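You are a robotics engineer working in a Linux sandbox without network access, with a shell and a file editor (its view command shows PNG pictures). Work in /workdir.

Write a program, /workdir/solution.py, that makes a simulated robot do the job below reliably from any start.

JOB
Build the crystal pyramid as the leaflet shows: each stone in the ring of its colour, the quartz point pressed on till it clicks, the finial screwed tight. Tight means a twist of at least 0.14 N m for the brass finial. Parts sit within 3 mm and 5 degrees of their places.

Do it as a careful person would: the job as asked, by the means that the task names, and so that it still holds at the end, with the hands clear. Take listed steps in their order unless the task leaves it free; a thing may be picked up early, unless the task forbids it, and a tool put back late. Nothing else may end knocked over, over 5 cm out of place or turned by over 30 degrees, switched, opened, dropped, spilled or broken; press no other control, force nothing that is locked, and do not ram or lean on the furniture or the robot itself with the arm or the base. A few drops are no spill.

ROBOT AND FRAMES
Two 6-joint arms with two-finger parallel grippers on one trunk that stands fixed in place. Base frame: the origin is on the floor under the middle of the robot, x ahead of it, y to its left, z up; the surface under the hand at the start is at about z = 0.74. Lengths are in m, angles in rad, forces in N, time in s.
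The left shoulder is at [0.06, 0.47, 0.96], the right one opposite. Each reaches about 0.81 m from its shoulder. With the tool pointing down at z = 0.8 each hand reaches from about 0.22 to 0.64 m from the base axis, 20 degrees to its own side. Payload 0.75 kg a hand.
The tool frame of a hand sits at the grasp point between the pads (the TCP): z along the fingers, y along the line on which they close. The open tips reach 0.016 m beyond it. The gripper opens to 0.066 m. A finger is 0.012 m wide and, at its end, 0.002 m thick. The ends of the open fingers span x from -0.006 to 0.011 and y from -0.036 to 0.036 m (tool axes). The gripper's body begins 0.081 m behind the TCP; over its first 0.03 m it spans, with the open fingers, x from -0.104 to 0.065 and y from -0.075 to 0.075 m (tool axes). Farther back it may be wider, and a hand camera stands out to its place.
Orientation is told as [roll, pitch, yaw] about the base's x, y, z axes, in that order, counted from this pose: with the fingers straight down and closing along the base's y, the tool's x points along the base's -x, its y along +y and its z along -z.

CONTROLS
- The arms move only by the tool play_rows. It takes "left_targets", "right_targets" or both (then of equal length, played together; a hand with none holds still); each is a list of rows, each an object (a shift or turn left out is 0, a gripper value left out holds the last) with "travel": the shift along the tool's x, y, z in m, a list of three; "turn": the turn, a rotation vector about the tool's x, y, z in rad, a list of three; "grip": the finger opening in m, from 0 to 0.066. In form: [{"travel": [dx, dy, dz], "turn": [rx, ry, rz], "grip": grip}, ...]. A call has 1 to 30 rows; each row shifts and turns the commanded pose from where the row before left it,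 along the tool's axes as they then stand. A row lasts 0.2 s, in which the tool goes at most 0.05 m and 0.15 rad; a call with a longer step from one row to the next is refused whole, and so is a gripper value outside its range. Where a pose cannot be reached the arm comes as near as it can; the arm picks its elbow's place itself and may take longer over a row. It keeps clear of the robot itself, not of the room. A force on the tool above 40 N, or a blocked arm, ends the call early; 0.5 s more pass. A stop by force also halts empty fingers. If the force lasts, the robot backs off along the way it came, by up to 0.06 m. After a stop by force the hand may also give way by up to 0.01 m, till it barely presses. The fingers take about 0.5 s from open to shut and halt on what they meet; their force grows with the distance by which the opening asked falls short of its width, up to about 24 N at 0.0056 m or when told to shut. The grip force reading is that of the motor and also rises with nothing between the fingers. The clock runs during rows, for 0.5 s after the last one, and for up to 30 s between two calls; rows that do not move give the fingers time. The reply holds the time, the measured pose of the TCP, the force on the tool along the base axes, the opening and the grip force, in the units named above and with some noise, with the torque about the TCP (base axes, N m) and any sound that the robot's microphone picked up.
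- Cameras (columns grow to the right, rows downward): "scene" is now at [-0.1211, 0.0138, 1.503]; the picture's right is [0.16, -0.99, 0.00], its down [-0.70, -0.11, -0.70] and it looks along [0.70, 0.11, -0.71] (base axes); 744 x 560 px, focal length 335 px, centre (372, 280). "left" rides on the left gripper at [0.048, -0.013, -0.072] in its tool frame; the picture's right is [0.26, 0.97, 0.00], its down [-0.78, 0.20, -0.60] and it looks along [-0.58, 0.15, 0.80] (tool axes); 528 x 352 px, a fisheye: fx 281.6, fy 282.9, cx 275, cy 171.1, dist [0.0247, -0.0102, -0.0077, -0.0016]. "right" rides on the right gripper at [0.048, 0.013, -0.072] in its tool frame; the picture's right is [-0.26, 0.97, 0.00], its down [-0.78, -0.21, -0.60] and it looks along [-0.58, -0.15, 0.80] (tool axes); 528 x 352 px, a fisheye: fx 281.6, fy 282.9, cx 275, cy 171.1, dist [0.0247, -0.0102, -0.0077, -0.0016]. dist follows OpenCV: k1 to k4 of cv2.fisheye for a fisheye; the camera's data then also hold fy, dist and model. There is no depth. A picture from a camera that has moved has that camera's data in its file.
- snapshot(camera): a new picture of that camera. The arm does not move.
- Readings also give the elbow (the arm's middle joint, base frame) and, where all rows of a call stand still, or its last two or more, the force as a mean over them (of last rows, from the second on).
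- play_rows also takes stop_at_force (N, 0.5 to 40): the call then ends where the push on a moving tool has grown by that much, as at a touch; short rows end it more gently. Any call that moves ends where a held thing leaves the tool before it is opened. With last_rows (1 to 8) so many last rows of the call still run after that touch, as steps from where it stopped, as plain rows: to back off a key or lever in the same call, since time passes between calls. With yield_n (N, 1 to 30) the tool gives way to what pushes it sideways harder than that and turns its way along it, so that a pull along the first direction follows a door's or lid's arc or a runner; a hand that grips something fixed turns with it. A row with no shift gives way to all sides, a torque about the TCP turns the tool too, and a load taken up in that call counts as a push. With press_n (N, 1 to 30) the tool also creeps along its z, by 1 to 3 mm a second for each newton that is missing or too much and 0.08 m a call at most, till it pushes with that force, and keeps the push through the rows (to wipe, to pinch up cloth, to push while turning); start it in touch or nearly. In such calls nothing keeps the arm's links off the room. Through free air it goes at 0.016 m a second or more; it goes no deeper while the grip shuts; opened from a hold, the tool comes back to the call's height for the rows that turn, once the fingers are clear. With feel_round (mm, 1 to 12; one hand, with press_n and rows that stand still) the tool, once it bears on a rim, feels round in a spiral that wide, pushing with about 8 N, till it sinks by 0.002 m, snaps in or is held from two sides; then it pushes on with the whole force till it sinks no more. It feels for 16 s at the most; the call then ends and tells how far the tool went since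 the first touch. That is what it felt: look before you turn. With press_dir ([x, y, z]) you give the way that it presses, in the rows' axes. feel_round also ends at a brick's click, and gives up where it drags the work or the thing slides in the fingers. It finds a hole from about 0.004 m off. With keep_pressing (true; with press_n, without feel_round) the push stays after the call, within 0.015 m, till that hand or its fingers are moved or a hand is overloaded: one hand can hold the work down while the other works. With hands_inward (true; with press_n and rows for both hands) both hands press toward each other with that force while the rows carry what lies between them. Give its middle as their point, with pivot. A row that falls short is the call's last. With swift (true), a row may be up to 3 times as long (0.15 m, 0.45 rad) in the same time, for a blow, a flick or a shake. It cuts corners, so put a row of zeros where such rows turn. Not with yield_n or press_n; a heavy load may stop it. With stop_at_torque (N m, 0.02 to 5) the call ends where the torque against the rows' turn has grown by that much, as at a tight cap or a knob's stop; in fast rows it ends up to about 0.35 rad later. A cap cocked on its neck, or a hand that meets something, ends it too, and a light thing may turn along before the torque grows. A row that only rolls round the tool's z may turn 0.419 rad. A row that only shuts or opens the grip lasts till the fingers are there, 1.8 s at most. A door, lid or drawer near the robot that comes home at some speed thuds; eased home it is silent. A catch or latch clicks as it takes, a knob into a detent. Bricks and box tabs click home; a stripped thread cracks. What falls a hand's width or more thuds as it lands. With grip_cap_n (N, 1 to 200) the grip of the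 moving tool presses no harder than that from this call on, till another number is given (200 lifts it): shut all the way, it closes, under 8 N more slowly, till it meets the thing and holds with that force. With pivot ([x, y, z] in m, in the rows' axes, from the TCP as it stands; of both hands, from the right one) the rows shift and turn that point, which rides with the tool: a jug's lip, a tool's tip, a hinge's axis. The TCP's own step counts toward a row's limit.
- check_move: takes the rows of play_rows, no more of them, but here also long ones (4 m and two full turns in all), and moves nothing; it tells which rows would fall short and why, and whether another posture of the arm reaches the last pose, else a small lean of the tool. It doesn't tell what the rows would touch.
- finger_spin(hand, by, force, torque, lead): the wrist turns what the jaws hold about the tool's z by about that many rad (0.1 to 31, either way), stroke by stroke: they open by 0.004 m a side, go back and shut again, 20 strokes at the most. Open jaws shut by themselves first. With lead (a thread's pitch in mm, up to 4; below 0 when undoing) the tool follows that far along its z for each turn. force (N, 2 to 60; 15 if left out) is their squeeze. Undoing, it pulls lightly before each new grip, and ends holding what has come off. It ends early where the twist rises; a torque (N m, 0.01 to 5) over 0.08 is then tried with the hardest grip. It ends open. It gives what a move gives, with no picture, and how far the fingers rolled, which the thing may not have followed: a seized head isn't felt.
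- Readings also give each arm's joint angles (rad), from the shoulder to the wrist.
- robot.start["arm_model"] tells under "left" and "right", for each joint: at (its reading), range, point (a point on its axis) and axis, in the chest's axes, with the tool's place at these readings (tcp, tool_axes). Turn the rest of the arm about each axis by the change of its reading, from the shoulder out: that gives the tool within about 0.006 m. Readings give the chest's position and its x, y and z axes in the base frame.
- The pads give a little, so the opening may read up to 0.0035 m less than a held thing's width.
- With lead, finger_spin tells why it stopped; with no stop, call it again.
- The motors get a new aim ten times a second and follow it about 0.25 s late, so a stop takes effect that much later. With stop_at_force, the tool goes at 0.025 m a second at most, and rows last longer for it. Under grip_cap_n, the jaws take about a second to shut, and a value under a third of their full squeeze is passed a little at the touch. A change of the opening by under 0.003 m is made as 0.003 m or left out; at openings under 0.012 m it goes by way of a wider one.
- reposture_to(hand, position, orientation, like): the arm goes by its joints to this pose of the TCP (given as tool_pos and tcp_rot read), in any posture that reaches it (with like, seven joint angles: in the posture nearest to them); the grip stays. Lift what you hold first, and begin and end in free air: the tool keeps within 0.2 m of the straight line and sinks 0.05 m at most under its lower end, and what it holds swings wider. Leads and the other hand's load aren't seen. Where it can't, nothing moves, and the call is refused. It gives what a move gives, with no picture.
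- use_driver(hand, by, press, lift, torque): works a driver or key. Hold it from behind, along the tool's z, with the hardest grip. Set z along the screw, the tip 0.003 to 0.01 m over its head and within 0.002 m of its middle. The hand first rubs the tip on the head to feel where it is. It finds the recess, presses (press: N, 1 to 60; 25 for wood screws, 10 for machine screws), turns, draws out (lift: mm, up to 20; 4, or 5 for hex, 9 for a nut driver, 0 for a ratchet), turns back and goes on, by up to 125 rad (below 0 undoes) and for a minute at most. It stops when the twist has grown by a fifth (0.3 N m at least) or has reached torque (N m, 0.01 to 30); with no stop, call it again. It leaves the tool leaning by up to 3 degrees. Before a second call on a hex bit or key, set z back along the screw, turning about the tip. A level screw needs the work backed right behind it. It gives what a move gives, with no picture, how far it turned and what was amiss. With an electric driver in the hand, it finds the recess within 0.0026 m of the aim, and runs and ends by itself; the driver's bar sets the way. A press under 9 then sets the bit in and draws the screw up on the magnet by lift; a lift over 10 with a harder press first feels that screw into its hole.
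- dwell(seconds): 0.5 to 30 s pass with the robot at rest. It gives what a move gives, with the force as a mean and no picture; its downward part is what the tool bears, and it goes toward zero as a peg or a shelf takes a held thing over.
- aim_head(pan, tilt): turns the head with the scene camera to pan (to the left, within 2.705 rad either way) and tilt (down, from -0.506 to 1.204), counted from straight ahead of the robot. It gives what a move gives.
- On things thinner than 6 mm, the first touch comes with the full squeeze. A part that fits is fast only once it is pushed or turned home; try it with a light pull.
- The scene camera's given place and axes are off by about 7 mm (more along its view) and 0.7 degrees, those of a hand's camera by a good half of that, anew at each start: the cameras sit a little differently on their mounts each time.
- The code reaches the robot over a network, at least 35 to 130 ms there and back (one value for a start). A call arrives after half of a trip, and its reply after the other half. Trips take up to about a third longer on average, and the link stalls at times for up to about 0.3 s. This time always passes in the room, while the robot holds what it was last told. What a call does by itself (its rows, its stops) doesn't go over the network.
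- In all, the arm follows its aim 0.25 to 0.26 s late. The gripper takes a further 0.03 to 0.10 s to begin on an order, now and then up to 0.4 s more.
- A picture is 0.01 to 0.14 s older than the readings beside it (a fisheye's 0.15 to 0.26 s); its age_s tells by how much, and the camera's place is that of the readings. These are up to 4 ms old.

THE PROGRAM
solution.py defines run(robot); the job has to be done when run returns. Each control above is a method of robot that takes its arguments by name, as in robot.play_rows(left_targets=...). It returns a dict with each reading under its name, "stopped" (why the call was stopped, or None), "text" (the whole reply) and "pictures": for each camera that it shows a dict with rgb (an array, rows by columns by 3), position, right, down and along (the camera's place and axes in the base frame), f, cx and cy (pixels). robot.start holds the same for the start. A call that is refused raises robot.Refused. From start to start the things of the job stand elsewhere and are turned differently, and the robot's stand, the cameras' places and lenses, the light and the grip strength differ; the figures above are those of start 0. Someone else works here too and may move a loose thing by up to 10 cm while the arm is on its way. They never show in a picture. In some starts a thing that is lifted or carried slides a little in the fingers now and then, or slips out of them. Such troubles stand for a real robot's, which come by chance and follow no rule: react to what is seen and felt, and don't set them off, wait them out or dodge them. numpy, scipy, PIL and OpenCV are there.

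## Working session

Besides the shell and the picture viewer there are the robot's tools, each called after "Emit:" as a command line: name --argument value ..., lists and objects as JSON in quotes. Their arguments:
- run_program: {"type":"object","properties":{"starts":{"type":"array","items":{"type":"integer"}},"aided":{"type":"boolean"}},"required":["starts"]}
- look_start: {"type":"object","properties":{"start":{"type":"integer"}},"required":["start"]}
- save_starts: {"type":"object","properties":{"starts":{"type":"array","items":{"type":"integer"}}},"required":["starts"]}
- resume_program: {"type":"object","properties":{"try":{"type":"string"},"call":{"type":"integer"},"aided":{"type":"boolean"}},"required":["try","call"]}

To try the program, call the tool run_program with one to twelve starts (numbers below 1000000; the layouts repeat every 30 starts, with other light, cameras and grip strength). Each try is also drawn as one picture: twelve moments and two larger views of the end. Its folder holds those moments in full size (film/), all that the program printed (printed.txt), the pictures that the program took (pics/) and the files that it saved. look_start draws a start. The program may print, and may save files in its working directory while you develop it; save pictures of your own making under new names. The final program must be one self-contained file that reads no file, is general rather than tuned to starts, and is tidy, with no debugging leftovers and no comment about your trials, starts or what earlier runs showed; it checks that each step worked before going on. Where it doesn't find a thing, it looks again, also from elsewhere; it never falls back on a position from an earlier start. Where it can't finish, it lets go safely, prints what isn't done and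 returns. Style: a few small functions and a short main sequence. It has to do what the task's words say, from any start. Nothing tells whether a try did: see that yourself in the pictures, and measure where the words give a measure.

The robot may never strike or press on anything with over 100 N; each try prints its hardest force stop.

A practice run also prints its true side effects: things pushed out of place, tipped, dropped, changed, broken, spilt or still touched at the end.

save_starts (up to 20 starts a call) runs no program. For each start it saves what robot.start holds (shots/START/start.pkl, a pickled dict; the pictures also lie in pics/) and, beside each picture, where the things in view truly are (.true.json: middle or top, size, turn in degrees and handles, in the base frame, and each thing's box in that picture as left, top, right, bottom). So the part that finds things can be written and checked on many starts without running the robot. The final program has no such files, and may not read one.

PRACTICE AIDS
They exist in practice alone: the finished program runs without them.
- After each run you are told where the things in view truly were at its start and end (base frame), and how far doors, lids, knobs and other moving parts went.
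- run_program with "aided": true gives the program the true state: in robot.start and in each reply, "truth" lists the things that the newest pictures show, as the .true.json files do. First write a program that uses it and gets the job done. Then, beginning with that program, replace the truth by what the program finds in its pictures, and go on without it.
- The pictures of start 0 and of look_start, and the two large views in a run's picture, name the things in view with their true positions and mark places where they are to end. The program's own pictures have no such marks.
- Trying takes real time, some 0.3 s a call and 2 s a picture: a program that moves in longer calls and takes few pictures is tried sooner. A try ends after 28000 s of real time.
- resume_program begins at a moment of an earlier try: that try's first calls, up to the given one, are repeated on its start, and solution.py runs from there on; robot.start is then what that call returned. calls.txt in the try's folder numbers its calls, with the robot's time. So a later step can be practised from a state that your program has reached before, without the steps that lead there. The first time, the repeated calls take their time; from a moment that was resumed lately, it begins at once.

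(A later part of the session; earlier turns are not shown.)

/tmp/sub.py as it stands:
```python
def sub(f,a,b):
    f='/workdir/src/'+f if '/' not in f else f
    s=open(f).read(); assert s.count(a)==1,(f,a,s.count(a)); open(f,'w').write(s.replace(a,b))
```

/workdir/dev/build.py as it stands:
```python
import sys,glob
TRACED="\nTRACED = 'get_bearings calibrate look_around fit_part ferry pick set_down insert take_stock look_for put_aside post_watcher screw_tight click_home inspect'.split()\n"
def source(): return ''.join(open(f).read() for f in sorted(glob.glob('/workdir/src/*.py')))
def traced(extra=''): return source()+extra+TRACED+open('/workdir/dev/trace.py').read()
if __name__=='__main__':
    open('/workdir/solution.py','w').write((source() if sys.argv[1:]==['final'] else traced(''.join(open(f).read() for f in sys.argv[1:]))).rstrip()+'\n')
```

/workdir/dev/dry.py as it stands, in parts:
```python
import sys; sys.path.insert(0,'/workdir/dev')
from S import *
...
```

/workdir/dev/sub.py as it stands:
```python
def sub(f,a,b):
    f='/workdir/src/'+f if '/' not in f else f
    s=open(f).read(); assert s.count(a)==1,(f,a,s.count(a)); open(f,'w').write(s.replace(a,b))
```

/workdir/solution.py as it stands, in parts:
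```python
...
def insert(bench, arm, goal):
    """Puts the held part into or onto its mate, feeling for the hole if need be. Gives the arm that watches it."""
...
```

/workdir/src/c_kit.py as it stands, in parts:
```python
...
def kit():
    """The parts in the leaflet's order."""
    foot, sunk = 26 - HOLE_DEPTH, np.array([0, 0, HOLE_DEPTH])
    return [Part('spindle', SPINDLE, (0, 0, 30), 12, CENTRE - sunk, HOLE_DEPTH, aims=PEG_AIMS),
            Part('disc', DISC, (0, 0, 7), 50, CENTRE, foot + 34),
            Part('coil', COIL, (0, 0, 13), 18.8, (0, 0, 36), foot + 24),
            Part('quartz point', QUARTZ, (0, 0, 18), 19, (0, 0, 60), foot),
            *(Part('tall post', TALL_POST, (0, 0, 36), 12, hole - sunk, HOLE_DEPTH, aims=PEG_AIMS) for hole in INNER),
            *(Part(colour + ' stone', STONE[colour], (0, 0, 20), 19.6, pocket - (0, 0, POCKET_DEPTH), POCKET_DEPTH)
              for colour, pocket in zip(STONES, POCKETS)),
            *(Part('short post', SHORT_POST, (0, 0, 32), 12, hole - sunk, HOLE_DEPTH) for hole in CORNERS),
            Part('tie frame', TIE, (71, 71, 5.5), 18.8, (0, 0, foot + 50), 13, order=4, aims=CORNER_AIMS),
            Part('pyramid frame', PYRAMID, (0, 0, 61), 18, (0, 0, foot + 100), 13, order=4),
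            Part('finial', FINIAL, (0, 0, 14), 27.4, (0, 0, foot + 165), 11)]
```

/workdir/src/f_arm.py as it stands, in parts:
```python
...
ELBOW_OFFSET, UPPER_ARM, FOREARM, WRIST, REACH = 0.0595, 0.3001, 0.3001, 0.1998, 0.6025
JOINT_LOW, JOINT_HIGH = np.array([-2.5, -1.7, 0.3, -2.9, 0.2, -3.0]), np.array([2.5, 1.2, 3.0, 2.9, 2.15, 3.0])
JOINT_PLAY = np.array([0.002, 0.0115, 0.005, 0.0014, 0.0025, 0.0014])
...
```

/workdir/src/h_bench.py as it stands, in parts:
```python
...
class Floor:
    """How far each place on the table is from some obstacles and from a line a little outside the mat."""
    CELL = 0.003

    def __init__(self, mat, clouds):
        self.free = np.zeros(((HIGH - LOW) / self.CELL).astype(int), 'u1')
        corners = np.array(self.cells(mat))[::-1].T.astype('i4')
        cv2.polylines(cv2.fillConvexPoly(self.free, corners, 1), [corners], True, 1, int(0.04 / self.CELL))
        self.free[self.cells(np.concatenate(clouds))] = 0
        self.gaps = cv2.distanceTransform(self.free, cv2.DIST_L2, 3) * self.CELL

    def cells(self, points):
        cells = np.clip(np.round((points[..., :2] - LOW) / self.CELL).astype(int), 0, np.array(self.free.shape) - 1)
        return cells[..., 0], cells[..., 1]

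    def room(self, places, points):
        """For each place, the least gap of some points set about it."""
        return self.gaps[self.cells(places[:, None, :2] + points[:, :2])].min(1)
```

View /tmp/v.png

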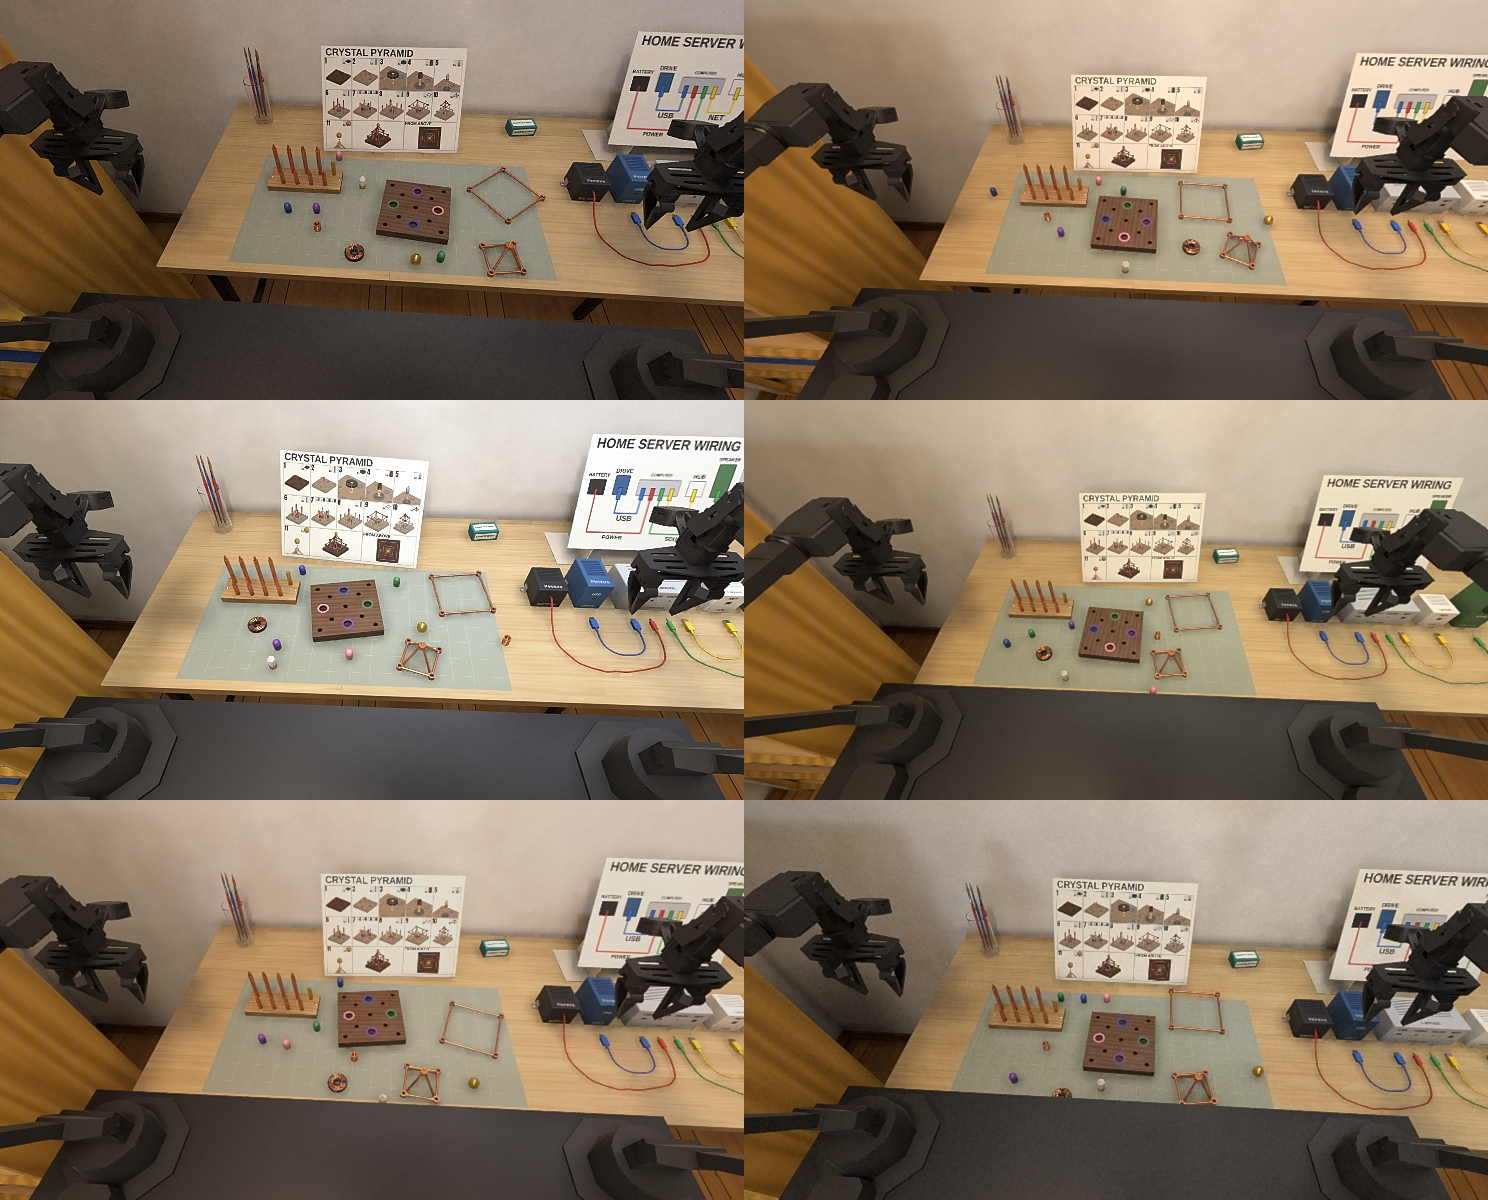

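```bash
cd /workdir && python3 - <<'EOF'
import sys; sys.path.insert(0,'/workdir/dev')
from sub import sub
sub('f_arm.py',"np.array([2.5, 1.2, 3.0, 2.9, 2.15, 3.0])","np.array([2.5, 1.215, 3.0, 2.9, 2.15, 3.0])")
sub('h_bench.py','''from a line a little outside the mat."""''','''from a line round the mat and the strip left of it."""''')
sub('h_bench.py',"corners = np.array(self.cells(mat))","corners = np.array(self.cells(mat + [(0, 0), (0, 0), (0, 0.09), (0, 0.09)]))")
EOF
(timeout 575 python3 dev/dry.py dev/lay.pkl 0 28 16 > /tmp/d0.txt 2>&1 &) ; timeout 575 python3 dev/dry.py dev/lay.pkl 1 28 16 > /tmp/d1.txt 2>&1; sleep 3; sort -n /tmp/d0.txt /tmp/d1.txt | sed -E 's/\|(ta|sh) [1-3]\.[0-9]\/-?[0-9]+//g' | cut -c1-420; python3 dev/build.py; python3 -c "
import ast,builtins,sys
src=open('solution.py').read(); t=ast.parse(src)
defined=set(dir(builtins))
for n in ast.walk(t):
    if isinstance(n,(ast.FunctionDef,ast.ClassDef)): defined.add(n.name)
    elif isinstance(n,ast.Name) and isinstance(n.ctx,ast.Store): defined.add(n.id)
    elif isinstance(n,ast.arg): defined.add(n.arg)
    elif isinstance(n,ast.alias): defined.add((n.asname or n.name).split('.')[0])
    elif isinstance(n,ast.ExceptHandler) and n.name: defined.add(n.name)
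print({n.id for n in ast.walk(t) if isinstance(n,ast.Name) and n.id not in defined})
"
```

```text
16 <dis Fl2.5/0> <coi Fl2.4/-10> <fin Fl4.9/-30> S1.7/30 r=0.48 [0.37 0.1 ]|sp Fl6.7/-20 1.6/0|di 3.4/10|co 2.3/0|qu 2.0/0|ta 4.2/-10|bl 4.4/30|pi 6.2/30|pu 6.1/0|gr 4.9/0|sh 4.2/0|ti R3.5/0|py R3.7/-30|fi 1.5/0 59
28 <dis Fl2.6/0> <coi Fl2.1/-10> <blu Fl2.4/0> <pur Fl2.9/10> <fin Fl5.6/-20> S2.3/40 r=0.43 [0.43 0.26]|sp Fl9.3/-30 1.5/0|di 3.6/-10|co 2.5/0|qu 6.0/-30|ta Fl7.4/-30 1.1/0|ta Fl6.5/-30 1.5/0|ta 4.7/20|bl 4.8/0|pi Fl14.2/52 4.5/20|pu 4.7/0|gr 7.2/30|sh 4.5/10|ti Fr2.6/0 3.8/-11|py Fr6.4/20 1.2/10|fi 2.0/0 66
set()
```

```bash
cd /workdir && python3 - <<'EOF'
import sys; sys.path.insert(0,'/workdir/dev')
from sub import sub
sub('c_kit.py',"FINIAL, (0, 0, 14), 27.4","FINIAL, (-1.8, 0, 13), 27.4")
EOF
python3 dev/build.py
```

```text
(no output)
```

Emit:
run_program --starts '[90,91,92,95,99,103,106,110,114,118]'

```text
start 90: the program ran to its end; ended at 1397 s after 709 calls; force stops 0; side effects: none; picture: runs/015_start90/film.png
truly, at the start (base frame, m): walnut plinth middle [0.395, 0.044, 0.753], turned -90.0 degrees; tall copper post middle [0.482, 0.365, 0.803], turned -90.0 degrees; tall copper post middle [0.482, 0.325, 0.803], turned -90.0 degrees; tall copper post middle [0.482, 0.285, 0.803], turned -90.0 degrees; tall copper post middle [0.482, 0.245, 0.803], turned -90.0 degrees; short copper post middle [0.438, 0.345, 0.778], turned -90.0 degrees; short copper post middle [0.438, 0.305, 0.778], turned -90.0 degrees; short copper post middle [0.438, 0.265, 0.778], turned -90.0 degrees; short copper post middle [0.438, 0.225, 0.778], turned -90.0 degrees; brass spindle middle [0.482, 0.205, 0.776], turned -90.0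 degrees; black spiral disc middle [0.246, 0.113, 0.745], turned 10.0 degrees; copper coil middle [0.522, 0.162, 0.752], turned 11.0 degrees; purple stone middle [0.698, 0.287, 0.755], turned 57.0 degrees; green stone middle [0.519, 0.069, 0.755], turned 62.0 degrees; blue stone middle [0.213, 0.204, 0.755], turned -116.0 degrees; pink stone middle [0.255, 0.377, 0.755], turned 172.0 degrees
truly, at the end (base frame, m): walnut plinth middle [0.348, 0.072, 0.753], turned -88.0 degrees; tall copper post middle [0.39, 0.033, 0.807], turned 2.0 degrees; tall copper post middle [0.31, 0.03, 0.807], turned -127.0 degrees; tall copper post middle [0.307, 0.111, 0.807], turned 137.0 degrees; tall copper post middle [0.387, 0.113, 0.807], turned 46.0 degrees; short copper post middle [0.422, 0.002, 0.781], turned 138.0 degrees; short copper post middle [0.278, -0.002, 0.781], turned 49.0 degrees; short copper post middle [0.274, 0.142, 0.781], turned -52.0 degrees; short copper post middle [0.418, 0.146, 0.781], turned -132.0 degrees; black spiral disc middle [0.348, 0.071, 0.771], turned 26.0 degrees; copper coil middle [0.348, 0.071, 0.788], turned -78.0 degrees; purple stone middle [0.289, 0.07, 0.772], turned -180.0 degrees; green stone middle [0.35, 0.011, 0.772], turned -175.0 degrees; blue stone middle [0.408, 0.073, 0.772], turned -114.0 degrees; pink stone middle [0.346, 0.131, 0.772], turned -137.0 degrees; copper tie frame middle [0.348, 0.072, 0.806], turned -88.0 degrees
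Not done: finial.

start 91: the program ran to its end; ended at 1236 s after 540 calls; force stops 2, the hardest at 47 N; side effects: none; picture: runs/015_start91/film.png
truly, at the start (base frame, m): walnut plinth middle [0.474, -0.032, 0.753], turned -89.0 degrees; tall copper post middle [0.582, 0.315, 0.803], turned -90.0 degrees; tall copper post middle [0.582, 0.275, 0.803], turned -90.0 degrees; tall copper post middle [0.582, 0.235, 0.803], turned -90.0 degrees; tall copper post middle [0.582, 0.195, 0.803], turned -90.0 degrees; short copper post middle [0.538, 0.295, 0.778], turned -90.0 degrees; short copper post middle [0.538, 0.255, 0.778], turned -90.0 degrees; short copper post middle [0.538, 0.215, 0.778], turned -90.0 degrees; short copper post middle [0.538, 0.175, 0.778], turned -90.0 degrees; brass spindle middle [0.582, 0.155, 0.776], turned -90.0 degrees; black spiral disc middle [0.603, -0.246, 0.745], turned -92.0 degrees; copper coil middle [0.619, 0.073, 0.752], turned 79.0 degrees; purple stone middle [0.306, 0.049, 0.755], turned -135.0 degrees; green stone middle [0.61, -0.184, 0.755], turned 7.0 degrees; blue stone middle [0.38, 0.099, 0.755], turned -74.0 degrees; pink stone middle [0.477, 0.266, 0.755], turned 166.0 degrees
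truly, at the end (base frame, m): walnut plinth middle [0.38, 0.135, 0.753], turned -93.0 degrees; tall copper post middle [0.582, 0.315, 0.803], turned -90.0 degrees; tall copper post middle [0.582, 0.275, 0.803], turned -90.0 degrees; tall copper post middle [0.582, 0.235, 0.803], turned -90.0 degrees; tall copper post middle [0.582, 0.195, 0.803], turned -90.0 degrees; short copper post middle [0.538, 0.295, 0.778], turned -90.0 degrees; short copper post middle [0.538, 0.255, 0.778], turned -90.0 degrees; short copper post middle [0.538, 0.215, 0.778], turned -90.0 degrees; short copper post middle [0.538, 0.175, 0.778], turned -90.0 degrees; brass spindle middle [0.573, 0.407, 0.748], turned 173.0 degrees; black spiral disc middle [0.425, 0.246, 0.757], turned -111.0 degrees; copper coil middle [0.435, 0.279, 0.749], turned 159.0 degrees; purple stone middle [0.335, 0.298, 0.755], turned 120.0 degrees; green stone middle [0.61, -0.184, 0.755], turned 7.0 degrees; blue stone middle [0.418, 0.308, 0.755], turned 92.0 degrees; pink stone middle [0.477, 0.266, 0.755], turned 166.0 degrees
Trouble: the blue stone has moved.
Trouble: the quartz point does not click.
Trouble: stopped in row 2 (left hand): the force on the tool passed its limit at 47 N (the readings are from after the stop); the commanded pose is now the measured one.
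Trouble: the quartz point is not where it was.
Trouble: the quartz point is not where it was.
Trouble: the quartz point is not where it was.
Trouble: stopped in row 5 (left hand): the force on the tool passed its limit at 43 N (the readings are from after the stop); the commanded pose is now the measured one.
Not done: quartz point, tall post, tall post, tall post, tall post, blue stone, pink stone, purple stone, green stone, short post, short post, short post, short post, tie frame, pyramid frame, finial.

start 92: the program ran to its end; ended at 1250 s after 534 calls; force stops 0; side effects: none; picture: runs/015_start92/film.png
truly, at the start (base frame, m): walnut plinth middle [0.492, 0.095, 0.753], turned -92.0 degrees; tall copper post middle [0.632, 0.415, 0.803], turned -90.0 degrees; tall copper post middle [0.632, 0.375, 0.803], turned -90.0 degrees; tall copper post middle [0.632, 0.335, 0.803], turned -90.0 degrees; tall copper post middle [0.632, 0.295, 0.803], turned -90.0 degrees; short copper post middle [0.588, 0.395, 0.778], turned -90.0 degrees; short copper post middle [0.588, 0.355, 0.778], turned -90.0 degrees; short copper post middle [0.588, 0.315, 0.778], turned -90.0 degrees; short copper post middle [0.588, 0.275, 0.778], turned -90.0 degrees; brass spindle middle [0.632, 0.255, 0.776], turned -90.0 degrees; black spiral disc middle [0.718, 0.259, 0.745], turned 171.0 degrees; copper coil middle [0.333, -0.098, 0.752], turned 55.0 degrees; purple stone middle [0.463, 0.326, 0.755], turned -139.0 degrees; green stone middle [0.663, 0.167, 0.755], turned -63.0 degrees; blue stone middle [0.522, 0.284, 0.755], turned -138.0 degrees; pink stone middle [0.466, 0.242, 0.755], turned 60.0 degrees
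truly, at the end (base frame, m): walnut plinth middle [0.426, 0.155, 0.753], turned -93.0 degrees; tall copper post middle [0.632, 0.415, 0.803], turned -90.0 degrees; tall copper post middle [0.445, 0.128, 0.772], turned -63.0 degrees; tall copper post middle [0.388, 0.198, 0.806], turned 163.0 degrees; tall copper post middle [0.468, 0.193, 0.806], turned -18.0 degrees; short copper post middle [0.588, 0.395, 0.778], turned -90.0 degrees; short copper post middle [0.588, 0.355, 0.778], turned -90.0 degrees; short copper post middle [0.588, 0.315, 0.778], turned -90.0 degrees; short copper post middle [0.588, 0.275, 0.778], turned -90.0 degrees; black spiral disc middle [0.426, 0.156, 0.771], turned -118.0 degrees; copper coil middle [0.426, 0.156, 0.788], turned 150.0 degrees; purple stone middle [0.463, 0.326, 0.755], turned -139.0 degrees; green stone middle [0.663, 0.167, 0.755], turned -63.0 degrees; blue stone middle [0.522, 0.284, 0.755], turned -138.0 degrees; pink stone middle [0.487, 0.388, 0.755], turned -150.0 degrees; copper tie frame middle [0.608, -0.221, 0.746], turned 22.0 degrees
Trouble: the tall post does not seem to sit in its place.
Trouble: the tall post does not seem to sit in its place.
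Trouble: the tall post cannot be reached.
Trouble: the tall post cannot be reached.
Trouble: the tall post cannot be reached.
Trouble: the tall post cannot be reached.
Not done: tall post, tall post, blue stone, pink stone, purple stone, green stone, short post, short post, short post, short post, tie frame, pyramid frame, finial.

start 95: the program ran to its end; ended at 1458 s after 696 calls; force stops 0; side effects: none; picture: runs/015_start95/film.png
truly, at the start (base frame, m): walnut plinth middle [0.436, 0.034, 0.753], turned 168.0 degrees; tall copper post middle [0.532, 0.365, 0.803], turned -90.0 degrees; tall copper post middle [0.532, 0.325, 0.803], turned -90.0 degrees; tall copper post middle [0.532, 0.285, 0.803], turned -90.0 degrees; tall copper post middle [0.532, 0.245, 0.803], turned -90.0 degrees; short copper post middle [0.488, 0.345, 0.778], turned -90.0 degrees; short copper post middle [0.488, 0.305, 0.778], turned -90.0 degrees; short copper post middle [0.488, 0.265, 0.778], turned -90.0 degrees; short copper post middle [0.488, 0.225, 0.778], turned -90.0 degrees; brass spindle middle [0.532, 0.205, 0.776], turned -90.0 degrees; black spiral disc middle [0.391, 0.267, 0.745], turned 8.0 degrees; copper coil middle [0.279, 0.057, 0.752], turned 142.0 degrees; purple stone middle [0.461, 0.489, 0.755], turned -96.0 degrees; green stone middle [0.595, 0.106, 0.755], turned 129.0 degrees; blue stone middle [0.364, 0.432, 0.755], turned -30.0 degrees; pink stone middle [0.324, 0.2, 0.755], turned 172.0 degrees
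truly, at the end (base frame, m): walnut plinth middle [0.355, 0.082, 0.753], turned -175.0 degrees; tall copper post middle [0.319, 0.038, 0.806], turned -73.0 degrees; tall copper post middle [0.311, 0.118, 0.806], turned 129.0 degrees; tall copper post middle [0.391, 0.126, 0.807], turned 53.0 degrees; tall copper post middle [0.399, 0.046, 0.806], turned -166.0 degrees; short copper post middle [0.29, 0.004, 0.781], turned -145.0 degrees; short copper post middle [0.277, 0.147, 0.781], turned -40.0 degrees; short copper post middle [0.42, 0.16, 0.781], turned -129.0 degrees; short copper post middle [0.433, 0.017, 0.781], turned 153.0 degrees; black spiral disc middle [0.355, 0.081, 0.771], turned 43.0 degrees; copper coil middle [0.355, 0.082, 0.788], turned -166.0 degrees; purple stone middle [0.349, 0.142, 0.772], turned -94.0 degrees; green stone middle [0.296, 0.076, 0.772], turned 166.0 degrees; blue stone middle [0.361, 0.022, 0.772], turned 35.0 degrees; pink stone middle [0.414, 0.088, 0.772], turned 174.0 degrees; copper tie frame middle [0.355, 0.082, 0.806], turned 95.0 degrees
Trouble: the tall post does not seem to sit in its place.
Not done: short post, finial.

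start 99: the program ran to its end; ended at 1699 s after 794 calls; force stops 0; side effects: none; picture: runs/015_start99/film.png
truly, at the start (base frame, m): walnut plinth middle [0.376, 0.219, 0.753], turned -175.0 degrees; tall copper post middle [0.582, 0.365, 0.803], turned -90.0 degrees; tall copper post middle [0.582, 0.325, 0.803], turned -90.0 degrees; tall copper post middle [0.582, 0.285, 0.803], turned -90.0 degrees; tall copper post middle [0.582, 0.245, 0.803], turned -90.0 degrees; short copper post middle [0.538, 0.345, 0.778], turned -90.0 degrees; short copper post middle [0.538, 0.305, 0.778], turned -90.0 degrees; short copper post middle [0.538, 0.265, 0.778], turned -90.0 degrees; short copper post middle [0.538, 0.225, 0.778], turned -90.0 degrees; brass spindle middle [0.582, 0.205, 0.776], turned -90.0 degrees; black spiral disc middle [0.582, -0.042, 0.745], turned 99.0 degrees; copper coil middle [0.574, 0.09, 0.752], turned -6.0 degrees; purple stone middle [0.619, 0.108, 0.755], turned 39.0 degrees; green stone middle [0.337, 0.353, 0.755], turned 47.0 degrees; blue stone middle [0.639, 0.237, 0.755], turned -100.0 degrees; pink stone middle [0.489, -0.075, 0.755], turned -122.0 degrees
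truly, at the end (base frame, m): walnut plinth middle [0.377, 0.219, 0.753], turned -175.0 degrees; tall copper post middle [0.34, 0.175, 0.806], turned -74.0 degrees; tall copper post middle [0.333, 0.255, 0.806], turned 152.0 degrees; tall copper post middle [0.413, 0.262, 0.806], turned 84.0 degrees; tall copper post middle [0.42, 0.182, 0.806], turned -56.0 degrees; short copper post middle [0.311, 0.141, 0.781], turned -161.0 degrees; short copper post middle [0.299, 0.285, 0.781], turned -41.0 degrees; short copper post middle [0.443, 0.297, 0.781], turned -130.0 degrees; short copper post middle [0.455, 0.153, 0.781], turned 110.0 degrees; black spiral disc middle [0.377, 0.219, 0.771], turned 14.0 degrees; copper coil middle [0.377, 0.219, 0.788], turned -99.0 degrees; purple stone middle [0.372, 0.278, 0.772], turned -11.0 degrees; green stone middle [0.317, 0.214, 0.772], turned 156.0 degrees; blue stone middle [0.381, 0.159, 0.772], turned -7.0 degrees; pink stone middle [0.436, 0.225, 0.772], turned 170.0 degrees; copper tie frame middle [0.377, 0.219, 0.806], turned -175.0 degrees
Trouble: there is no free way.
Trouble: there is no free way.
Trouble: there is no free way.
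Trouble: there is no free way.
Trouble: there is no free way.
Trouble: there is no free way.
The pyramid is built.

start 103: the program ran to its end; ended at 1928 s after 842 calls; force stops 0; side effects: none; picture: runs/015_start103/film.png
truly, at the start (base frame, m): walnut plinth middle [0.493, 0.02, 0.753], turned -65.0 degrees; tall copper post middle [0.532, 0.365, 0.803], turned -90.0 degrees; tall copper post middle [0.532, 0.325, 0.803], turned -90.0 degrees; tall copper post middle [0.532, 0.285, 0.803], turned -90.0 degrees; tall copper post middle [0.532, 0.245, 0.803], turned -90.0 degrees; short copper post middle [0.488, 0.345, 0.778], turned -90.0 degrees; short copper post middle [0.488, 0.305, 0.778], turned -90.0 degrees; short copper post middle [0.488, 0.265, 0.778], turned -90.0 degrees; short copper post middle [0.488, 0.225, 0.778], turned -90.0 degrees; brass spindle middle [0.532, 0.205, 0.776], turned -90.0 degrees; black spiral disc middle [0.394, 0.247, 0.745], turned -124.0 degrees; copper coil middle [0.316, 0.211, 0.752], turned 168.0 degrees; purple stone middle [0.294, 0.071, 0.755], turned -54.0 degrees; green stone middle [0.301, 0.398, 0.755], turned -22.0 degrees; blue stone middle [0.529, 0.458, 0.755], turned -178.0 degrees; pink stone middle [0.377, 0.453, 0.755], turned -44.0 degrees
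truly, at the end (base frame, m): walnut plinth middle [0.341, 0.087, 0.753], turned -88.0 degrees; tall copper post middle [0.382, 0.048, 0.806], turned 36.0 degrees; tall copper post middle [0.302, 0.046, 0.806], turned -143.0 degrees; tall copper post middle [0.3, 0.126, 0.806], turned 126.0 degrees; tall copper post middle [0.38, 0.128, 0.806], turned 40.0 degrees; short copper post middle [0.415, 0.017, 0.781], turned 4.0 degrees; short copper post middle [0.271, 0.013, 0.781], turned 46.0 degrees; short copper post middle [0.267, 0.157, 0.781], turned -50.0 degrees; short copper post middle [0.411, 0.161, 0.781], turned -134.0 degrees; black spiral disc middle [0.342, 0.087, 0.771], turned -108.0 degrees; purple stone middle [0.281, 0.085, 0.772], turned 107.0 degrees; green stone middle [0.343, 0.027, 0.772], turned -125.0 degrees; blue stone middle [0.402, 0.088, 0.772], turned 19.0 degrees; pink stone middle [0.34, 0.147, 0.772], turned 124.0 degrees; copper tie frame middle [0.341, 0.087, 0.806], turned 2.0 degrees; pointed copper roof middle [0.341, 0.087, 0.888], turned 1.0 degrees
Trouble: the quartz point does not click.
Trouble: the blue stone has slipped out of the fingers.
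Trouble: the tie frame has slipped out of the fingers.
Trouble: the tie frame has slipped out of the fingers.
The pyramid is built.

start 106: the program ran to its end; ended at 1078 s after 441 calls; force stops 0; side effects: none; picture: runs/015_start106/film.png
truly, at the start (base frame, m): walnut plinth middle [0.532, -0.034, 0.753], turned 5.0 degrees; tall copper post middle [0.582, 0.315, 0.803], turned -90.0 degrees; tall copper post middle [0.582, 0.275, 0.803], turned -90.0 degrees; tall copper post middle [0.582, 0.235, 0.803], turned -90.0 degrees; tall copper post middle [0.582, 0.195, 0.803], turned -90.0 degrees; short copper post middle [0.538, 0.295, 0.778], turned -90.0 degrees; short copper post middle [0.538, 0.255, 0.778], turned -90.0 degrees; short copper post middle [0.538, 0.215, 0.778], turned -90.0 degrees; short copper post middle [0.538, 0.175, 0.778], turned -90.0 degrees; brass spindle middle [0.582, 0.155, 0.776], turned -90.0 degrees; black spiral disc middle [0.305, 0.027, 0.745], turned 152.0 degrees; copper coil middle [0.401, 0.051, 0.752], turned 117.0 degrees; purple stone middle [0.49, 0.149, 0.755], turned 11.0 degrees; green stone middle [0.333, 0.266, 0.755], turned -122.0 degrees; blue stone middle [0.404, 0.359, 0.755], turned -148.0 degrees; pink stone middle [0.644, 0.202, 0.755], turned -12.0 degrees
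truly, at the end (base frame, m): walnut plinth middle [0.351, 0.096, 0.753], turned -2.0 degrees; tall copper post middle [0.582, 0.315, 0.803], turned -90.0 degrees; tall copper post middle [0.582, 0.275, 0.803], turned -90.0 degrees; tall copper post middle [0.582, 0.235, 0.803], turned -90.0 degrees; tall copper post middle [0.582, 0.195, 0.803], turned -90.0 degrees; short copper post middle [0.538, 0.295, 0.778], turned -90.0 degrees; short copper post middle [0.538, 0.255, 0.778], turned -90.0 degrees; short copper post middle [0.538, 0.215, 0.778], turned -90.0 degrees; short copper post middle [0.538, 0.175, 0.778], turned -90.0 degrees; brass spindle middle [0.487, 0.318, 0.748], turned 147.0 degrees; black spiral disc middle [0.419, 0.203, 0.764], turned 148.0 degrees; copper coil middle [0.346, 0.203, 0.749], turned 48.0 degrees; purple stone middle [0.49, 0.149, 0.755], turned 11.0 degrees; green stone middle [0.333, 0.266, 0.755], turned -122.0 degrees; blue stone middle [0.459, 0.331, 0.755], turned -114.0 degrees; pink stone middle [0.644, 0.202, 0.755], turned -12.0 degrees
Trouble: the quartz point does not click.
Trouble: the quartz point is not where it was.
Trouble: there is no free way.
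Trouble: there is no free way.
Trouble: there is no free way.
Trouble: the quartz point has slipped out of the fingers.
Not done: quartz point, tall post, tall post, tall post, tall post, blue stone, pink stone, purple stone, green stone, short post, short post, short post, short post, tie frame, pyramid frame, finial.

start 110: the program ran to its end; ended at 1705 s after 838 calls; force stops 0; side effects: none; picture: runs/015_start110/film.png
truly, at the start (base frame, m): walnut plinth middle [0.531, 0.012, 0.753], turned 82.0 degrees; tall copper post middle [0.582, 0.365, 0.803], turned -90.0 degrees; tall copper post middle [0.582, 0.325, 0.803], turned -90.0 degrees; tall copper post middle [0.582, 0.285, 0.803], turned -90.0 degrees; tall copper post middle [0.582, 0.245, 0.803], turned -90.0 degrees; short copper post middle [0.538, 0.345, 0.778], turned -90.0 degrees; short copper post middle [0.538, 0.305, 0.778], turned -90.0 degrees; short copper post middle [0.538, 0.265, 0.778], turned -90.0 degrees; short copper post middle [0.538, 0.225, 0.778], turned -90.0 degrees; brass spindle middle [0.582, 0.205, 0.776], turned -90.0 degrees; black spiral disc middle [0.438, 0.181, 0.745], turned -12.0 degrees; copper coil middle [0.387, -0.056, 0.752], turned -75.0 degrees; purple stone middle [0.354, 0.111, 0.755], turned -34.0 degrees; green stone middle [0.582, 0.428, 0.755], turned -166.0 degrees; blue stone middle [0.338, 0.412, 0.755], turned -176.0 degrees; pink stone middle [0.33, 0.221, 0.755], turned -50.0 degrees
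truly, at the end (base frame, m): walnut plinth middle [0.387, 0.206, 0.753], turned 91.0 degrees; tall copper post middle [0.348, 0.247, 0.807], turned -168.0 degrees; tall copper post middle [0.429, 0.245, 0.807], turned 79.0 degrees; tall copper post middle [0.426, 0.165, 0.807], turned -79.0 degrees; tall copper post middle [0.346, 0.167, 0.807], turned -129.0 degrees; short copper post middle [0.314, 0.277, 0.781], turned 146.0 degrees; short copper post middle [0.46, 0.136, 0.781], turned 107.0 degrees; short copper post middle [0.316, 0.133, 0.781], turned 46.0 degrees; black spiral disc middle [0.387, 0.206, 0.771], turned 168.0 degrees; copper coil middle [0.387, 0.206, 0.788], turned -46.0 degrees; purple stone middle [0.447, 0.208, 0.772], turned 113.0 degrees; green stone middle [0.385, 0.266, 0.772], turned 165.0 degrees; blue stone middle [0.327, 0.206, 0.772], turned -82.0 degrees; pink stone middle [0.388, 0.142, 0.775], turned 141.0 degrees; copper tie frame middle [0.387, 0.206, 0.806], turned 91.0 degrees; pointed copper roof middle [0.388, 0.206, 0.889], turned 176.0 degrees
Trouble: the purple stone does not seem to sit in its place.
Not done: tall post, pink stone, short post, pyramid frame.

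start 114: the program ran to its end; ended at 1388 s after 654 calls; force stops 0; side effects: none; picture: runs/015_start114/film.png
truly, at the start (base frame, m): walnut plinth middle [0.52, 0.101, 0.753], turned 100.0 degrees; tall copper post middle [0.532, 0.465, 0.803], turned -90.0 degrees; tall copper post middle [0.532, 0.425, 0.803], turned -90.0 degrees; tall copper post middle [0.532, 0.385, 0.803], turned -90.0 degrees; tall copper post middle [0.532, 0.345, 0.803], turned -90.0 degrees; short copper post middle [0.488, 0.445, 0.778], turned -90.0 degrees; short copper post middle [0.488, 0.405, 0.778], turned -90.0 degrees; short copper post middle [0.488, 0.365, 0.778], turned -90.0 degrees; short copper post middle [0.488, 0.325, 0.778], turned -90.0 degrees; brass spindle middle [0.532, 0.305, 0.776], turned -90.0 degrees; black spiral disc middle [0.367, -0.173, 0.745], turned 149.0 degrees; copper coil middle [0.346, 0.274, 0.752], turned 174.0 degrees; purple stone middle [0.325, 0.187, 0.755], turned -104.0 degrees; green stone middle [0.277, 0.254, 0.755], turned 17.0 degrees; blue stone middle [0.313, 0.432, 0.755], turned -150.0 degrees; pink stone middle [0.361, 0.532, 0.755], turned -8.0 degrees
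truly, at the end (base frame, m): walnut plinth middle [0.355, 0.133, 0.753], turned 86.0 degrees; tall copper post middle [0.318, 0.175, 0.807], turned -172.0 degrees; tall copper post middle [0.398, 0.17, 0.806], turned 35.0 degrees; tall copper post middle [0.393, 0.09, 0.806], turned -16.0 degrees; tall copper post middle [0.313, 0.096, 0.806], turned -135.0 degrees; short copper post middle [0.289, 0.21, 0.781], turned -108.0 degrees; short copper post middle [0.422, 0.056, 0.781], turned 101.0 degrees; short copper post middle [0.278, 0.066, 0.781], turned 38.0 degrees; black spiral disc middle [0.355, 0.132, 0.771], turned -124.0 degrees; copper coil middle [0.356, 0.132, 0.788], turned -70.0 degrees; purple stone middle [0.415, 0.129, 0.772], turned -139.0 degrees; green stone middle [0.36, 0.192, 0.772], turned 29.0 degrees; blue stone middle [0.296, 0.136, 0.772], turned -34.0 degrees; pink stone middle [0.352, 0.072, 0.772], turned 4.0 degrees; copper tie frame middle [0.356, 0.133, 0.806], turned -94.0 degrees; pointed copper roof middle [0.355, 0.133, 0.888], turned 86.0 degrees
The pyramid is built.

start 118: the program ran to its end; ended at 1940 s after 970 calls; force stops 0; side effects: none; picture: runs/015_start118/film.png
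truly, at the start (base frame, m): walnut plinth middle [0.513, -0.081, 0.753], turned 84.0 degrees; tall copper post middle [0.632, 0.315, 0.803], turned -90.0 degrees; tall copper post middle [0.632, 0.275, 0.803], turned -90.0 degrees; tall copper post middle [0.632, 0.235, 0.803], turned -90.0 degrees; tall copper post middle [0.632, 0.195, 0.803], turned -90.0 degrees; short copper post middle [0.588, 0.295, 0.778], turned -90.0 degrees; short copper post middle [0.588, 0.255, 0.778], turned -90.0 degrees; short copper post middle [0.588, 0.215, 0.778], turned -90.0 degrees; short copper post middle [0.588, 0.175, 0.778], turned -90.0 degrees; brass spindle middle [0.632, 0.155, 0.776], turned -90.0 degrees; black spiral disc middle [0.37, 0.071, 0.745], turned -111.0 degrees; copper coil middle [0.441, 0.175, 0.752], turned -4.0 degrees; purple stone middle [0.501, 0.187, 0.755], turned 176.0 degrees; green stone middle [0.366, -0.142, 0.755], turned 6.0 degrees; blue stone middle [0.497, 0.264, 0.755], turned -111.0 degrees; pink stone middle [0.718, 0.151, 0.755], turned 54.0 degrees
truly, at the end (base frame, m): walnut plinth middle [0.418, 0.252, 0.753], turned 85.0 degrees; tall copper post middle [0.382, 0.295, 0.807], turned -149.0 degrees; tall copper post middle [0.461, 0.289, 0.806], turned 97.0 degrees; tall copper post middle [0.455, 0.208, 0.806], turned 120.0 degrees; tall copper post middle [0.375, 0.215, 0.807], turned 53.0 degrees; short copper post middle [0.353, 0.329, 0.781], turned -140.0 degrees; short copper post middle [0.496, 0.318, 0.781], turned 130.0 degrees; short copper post middle [0.485, 0.174, 0.781], turned 10.0 degrees; short copper post middle [0.341, 0.185, 0.781], turned -50.0 degrees; black spiral disc middle [0.419, 0.252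, 0.771], turned 109.0 degrees; copper coil middle [0.419, 0.252, 0.788], turned -53.0 degrees; purple stone middle [0.478, 0.247, 0.772], turned -69.0 degrees; green stone middle [0.424, 0.311, 0.772], turned -25.0 degrees; blue stone middle [0.359, 0.256, 0.772], turned -82.0 degrees; pink stone middle [0.414, 0.192, 0.772], turned -65.0 degrees; copper tie frame middle [0.418, 0.252, 0.806], turned -4.0 degrees
Trouble: the pink stone does not seem to sit in its place.
Trouble: the pyramid frame is not in the fingers.
Not done: coil, finial.
```

```bash
cd /workdir; wc -l src/*.py; ls runs | tail -15
```

```text
   89 src/a_poses.py
  163 src/b_shapes.py
   98 src/c_kit.py
  174 src/d_vision.py
   68 src/e_survey.py
  178 src/f_arm.py
   76 src/g_calib.py
  148 src/h_bench.py
  166 src/i_plan.py
  237 src/j_moves.py
  168 src/k_job.py
 1565 total
014_start83
014_start85
014_start86
014_start87
014_start88
015_start103
015_start106
015_start110
015_start114
015_start118
015_start90
015_start91
015_start92
015_start95
015_start99
```

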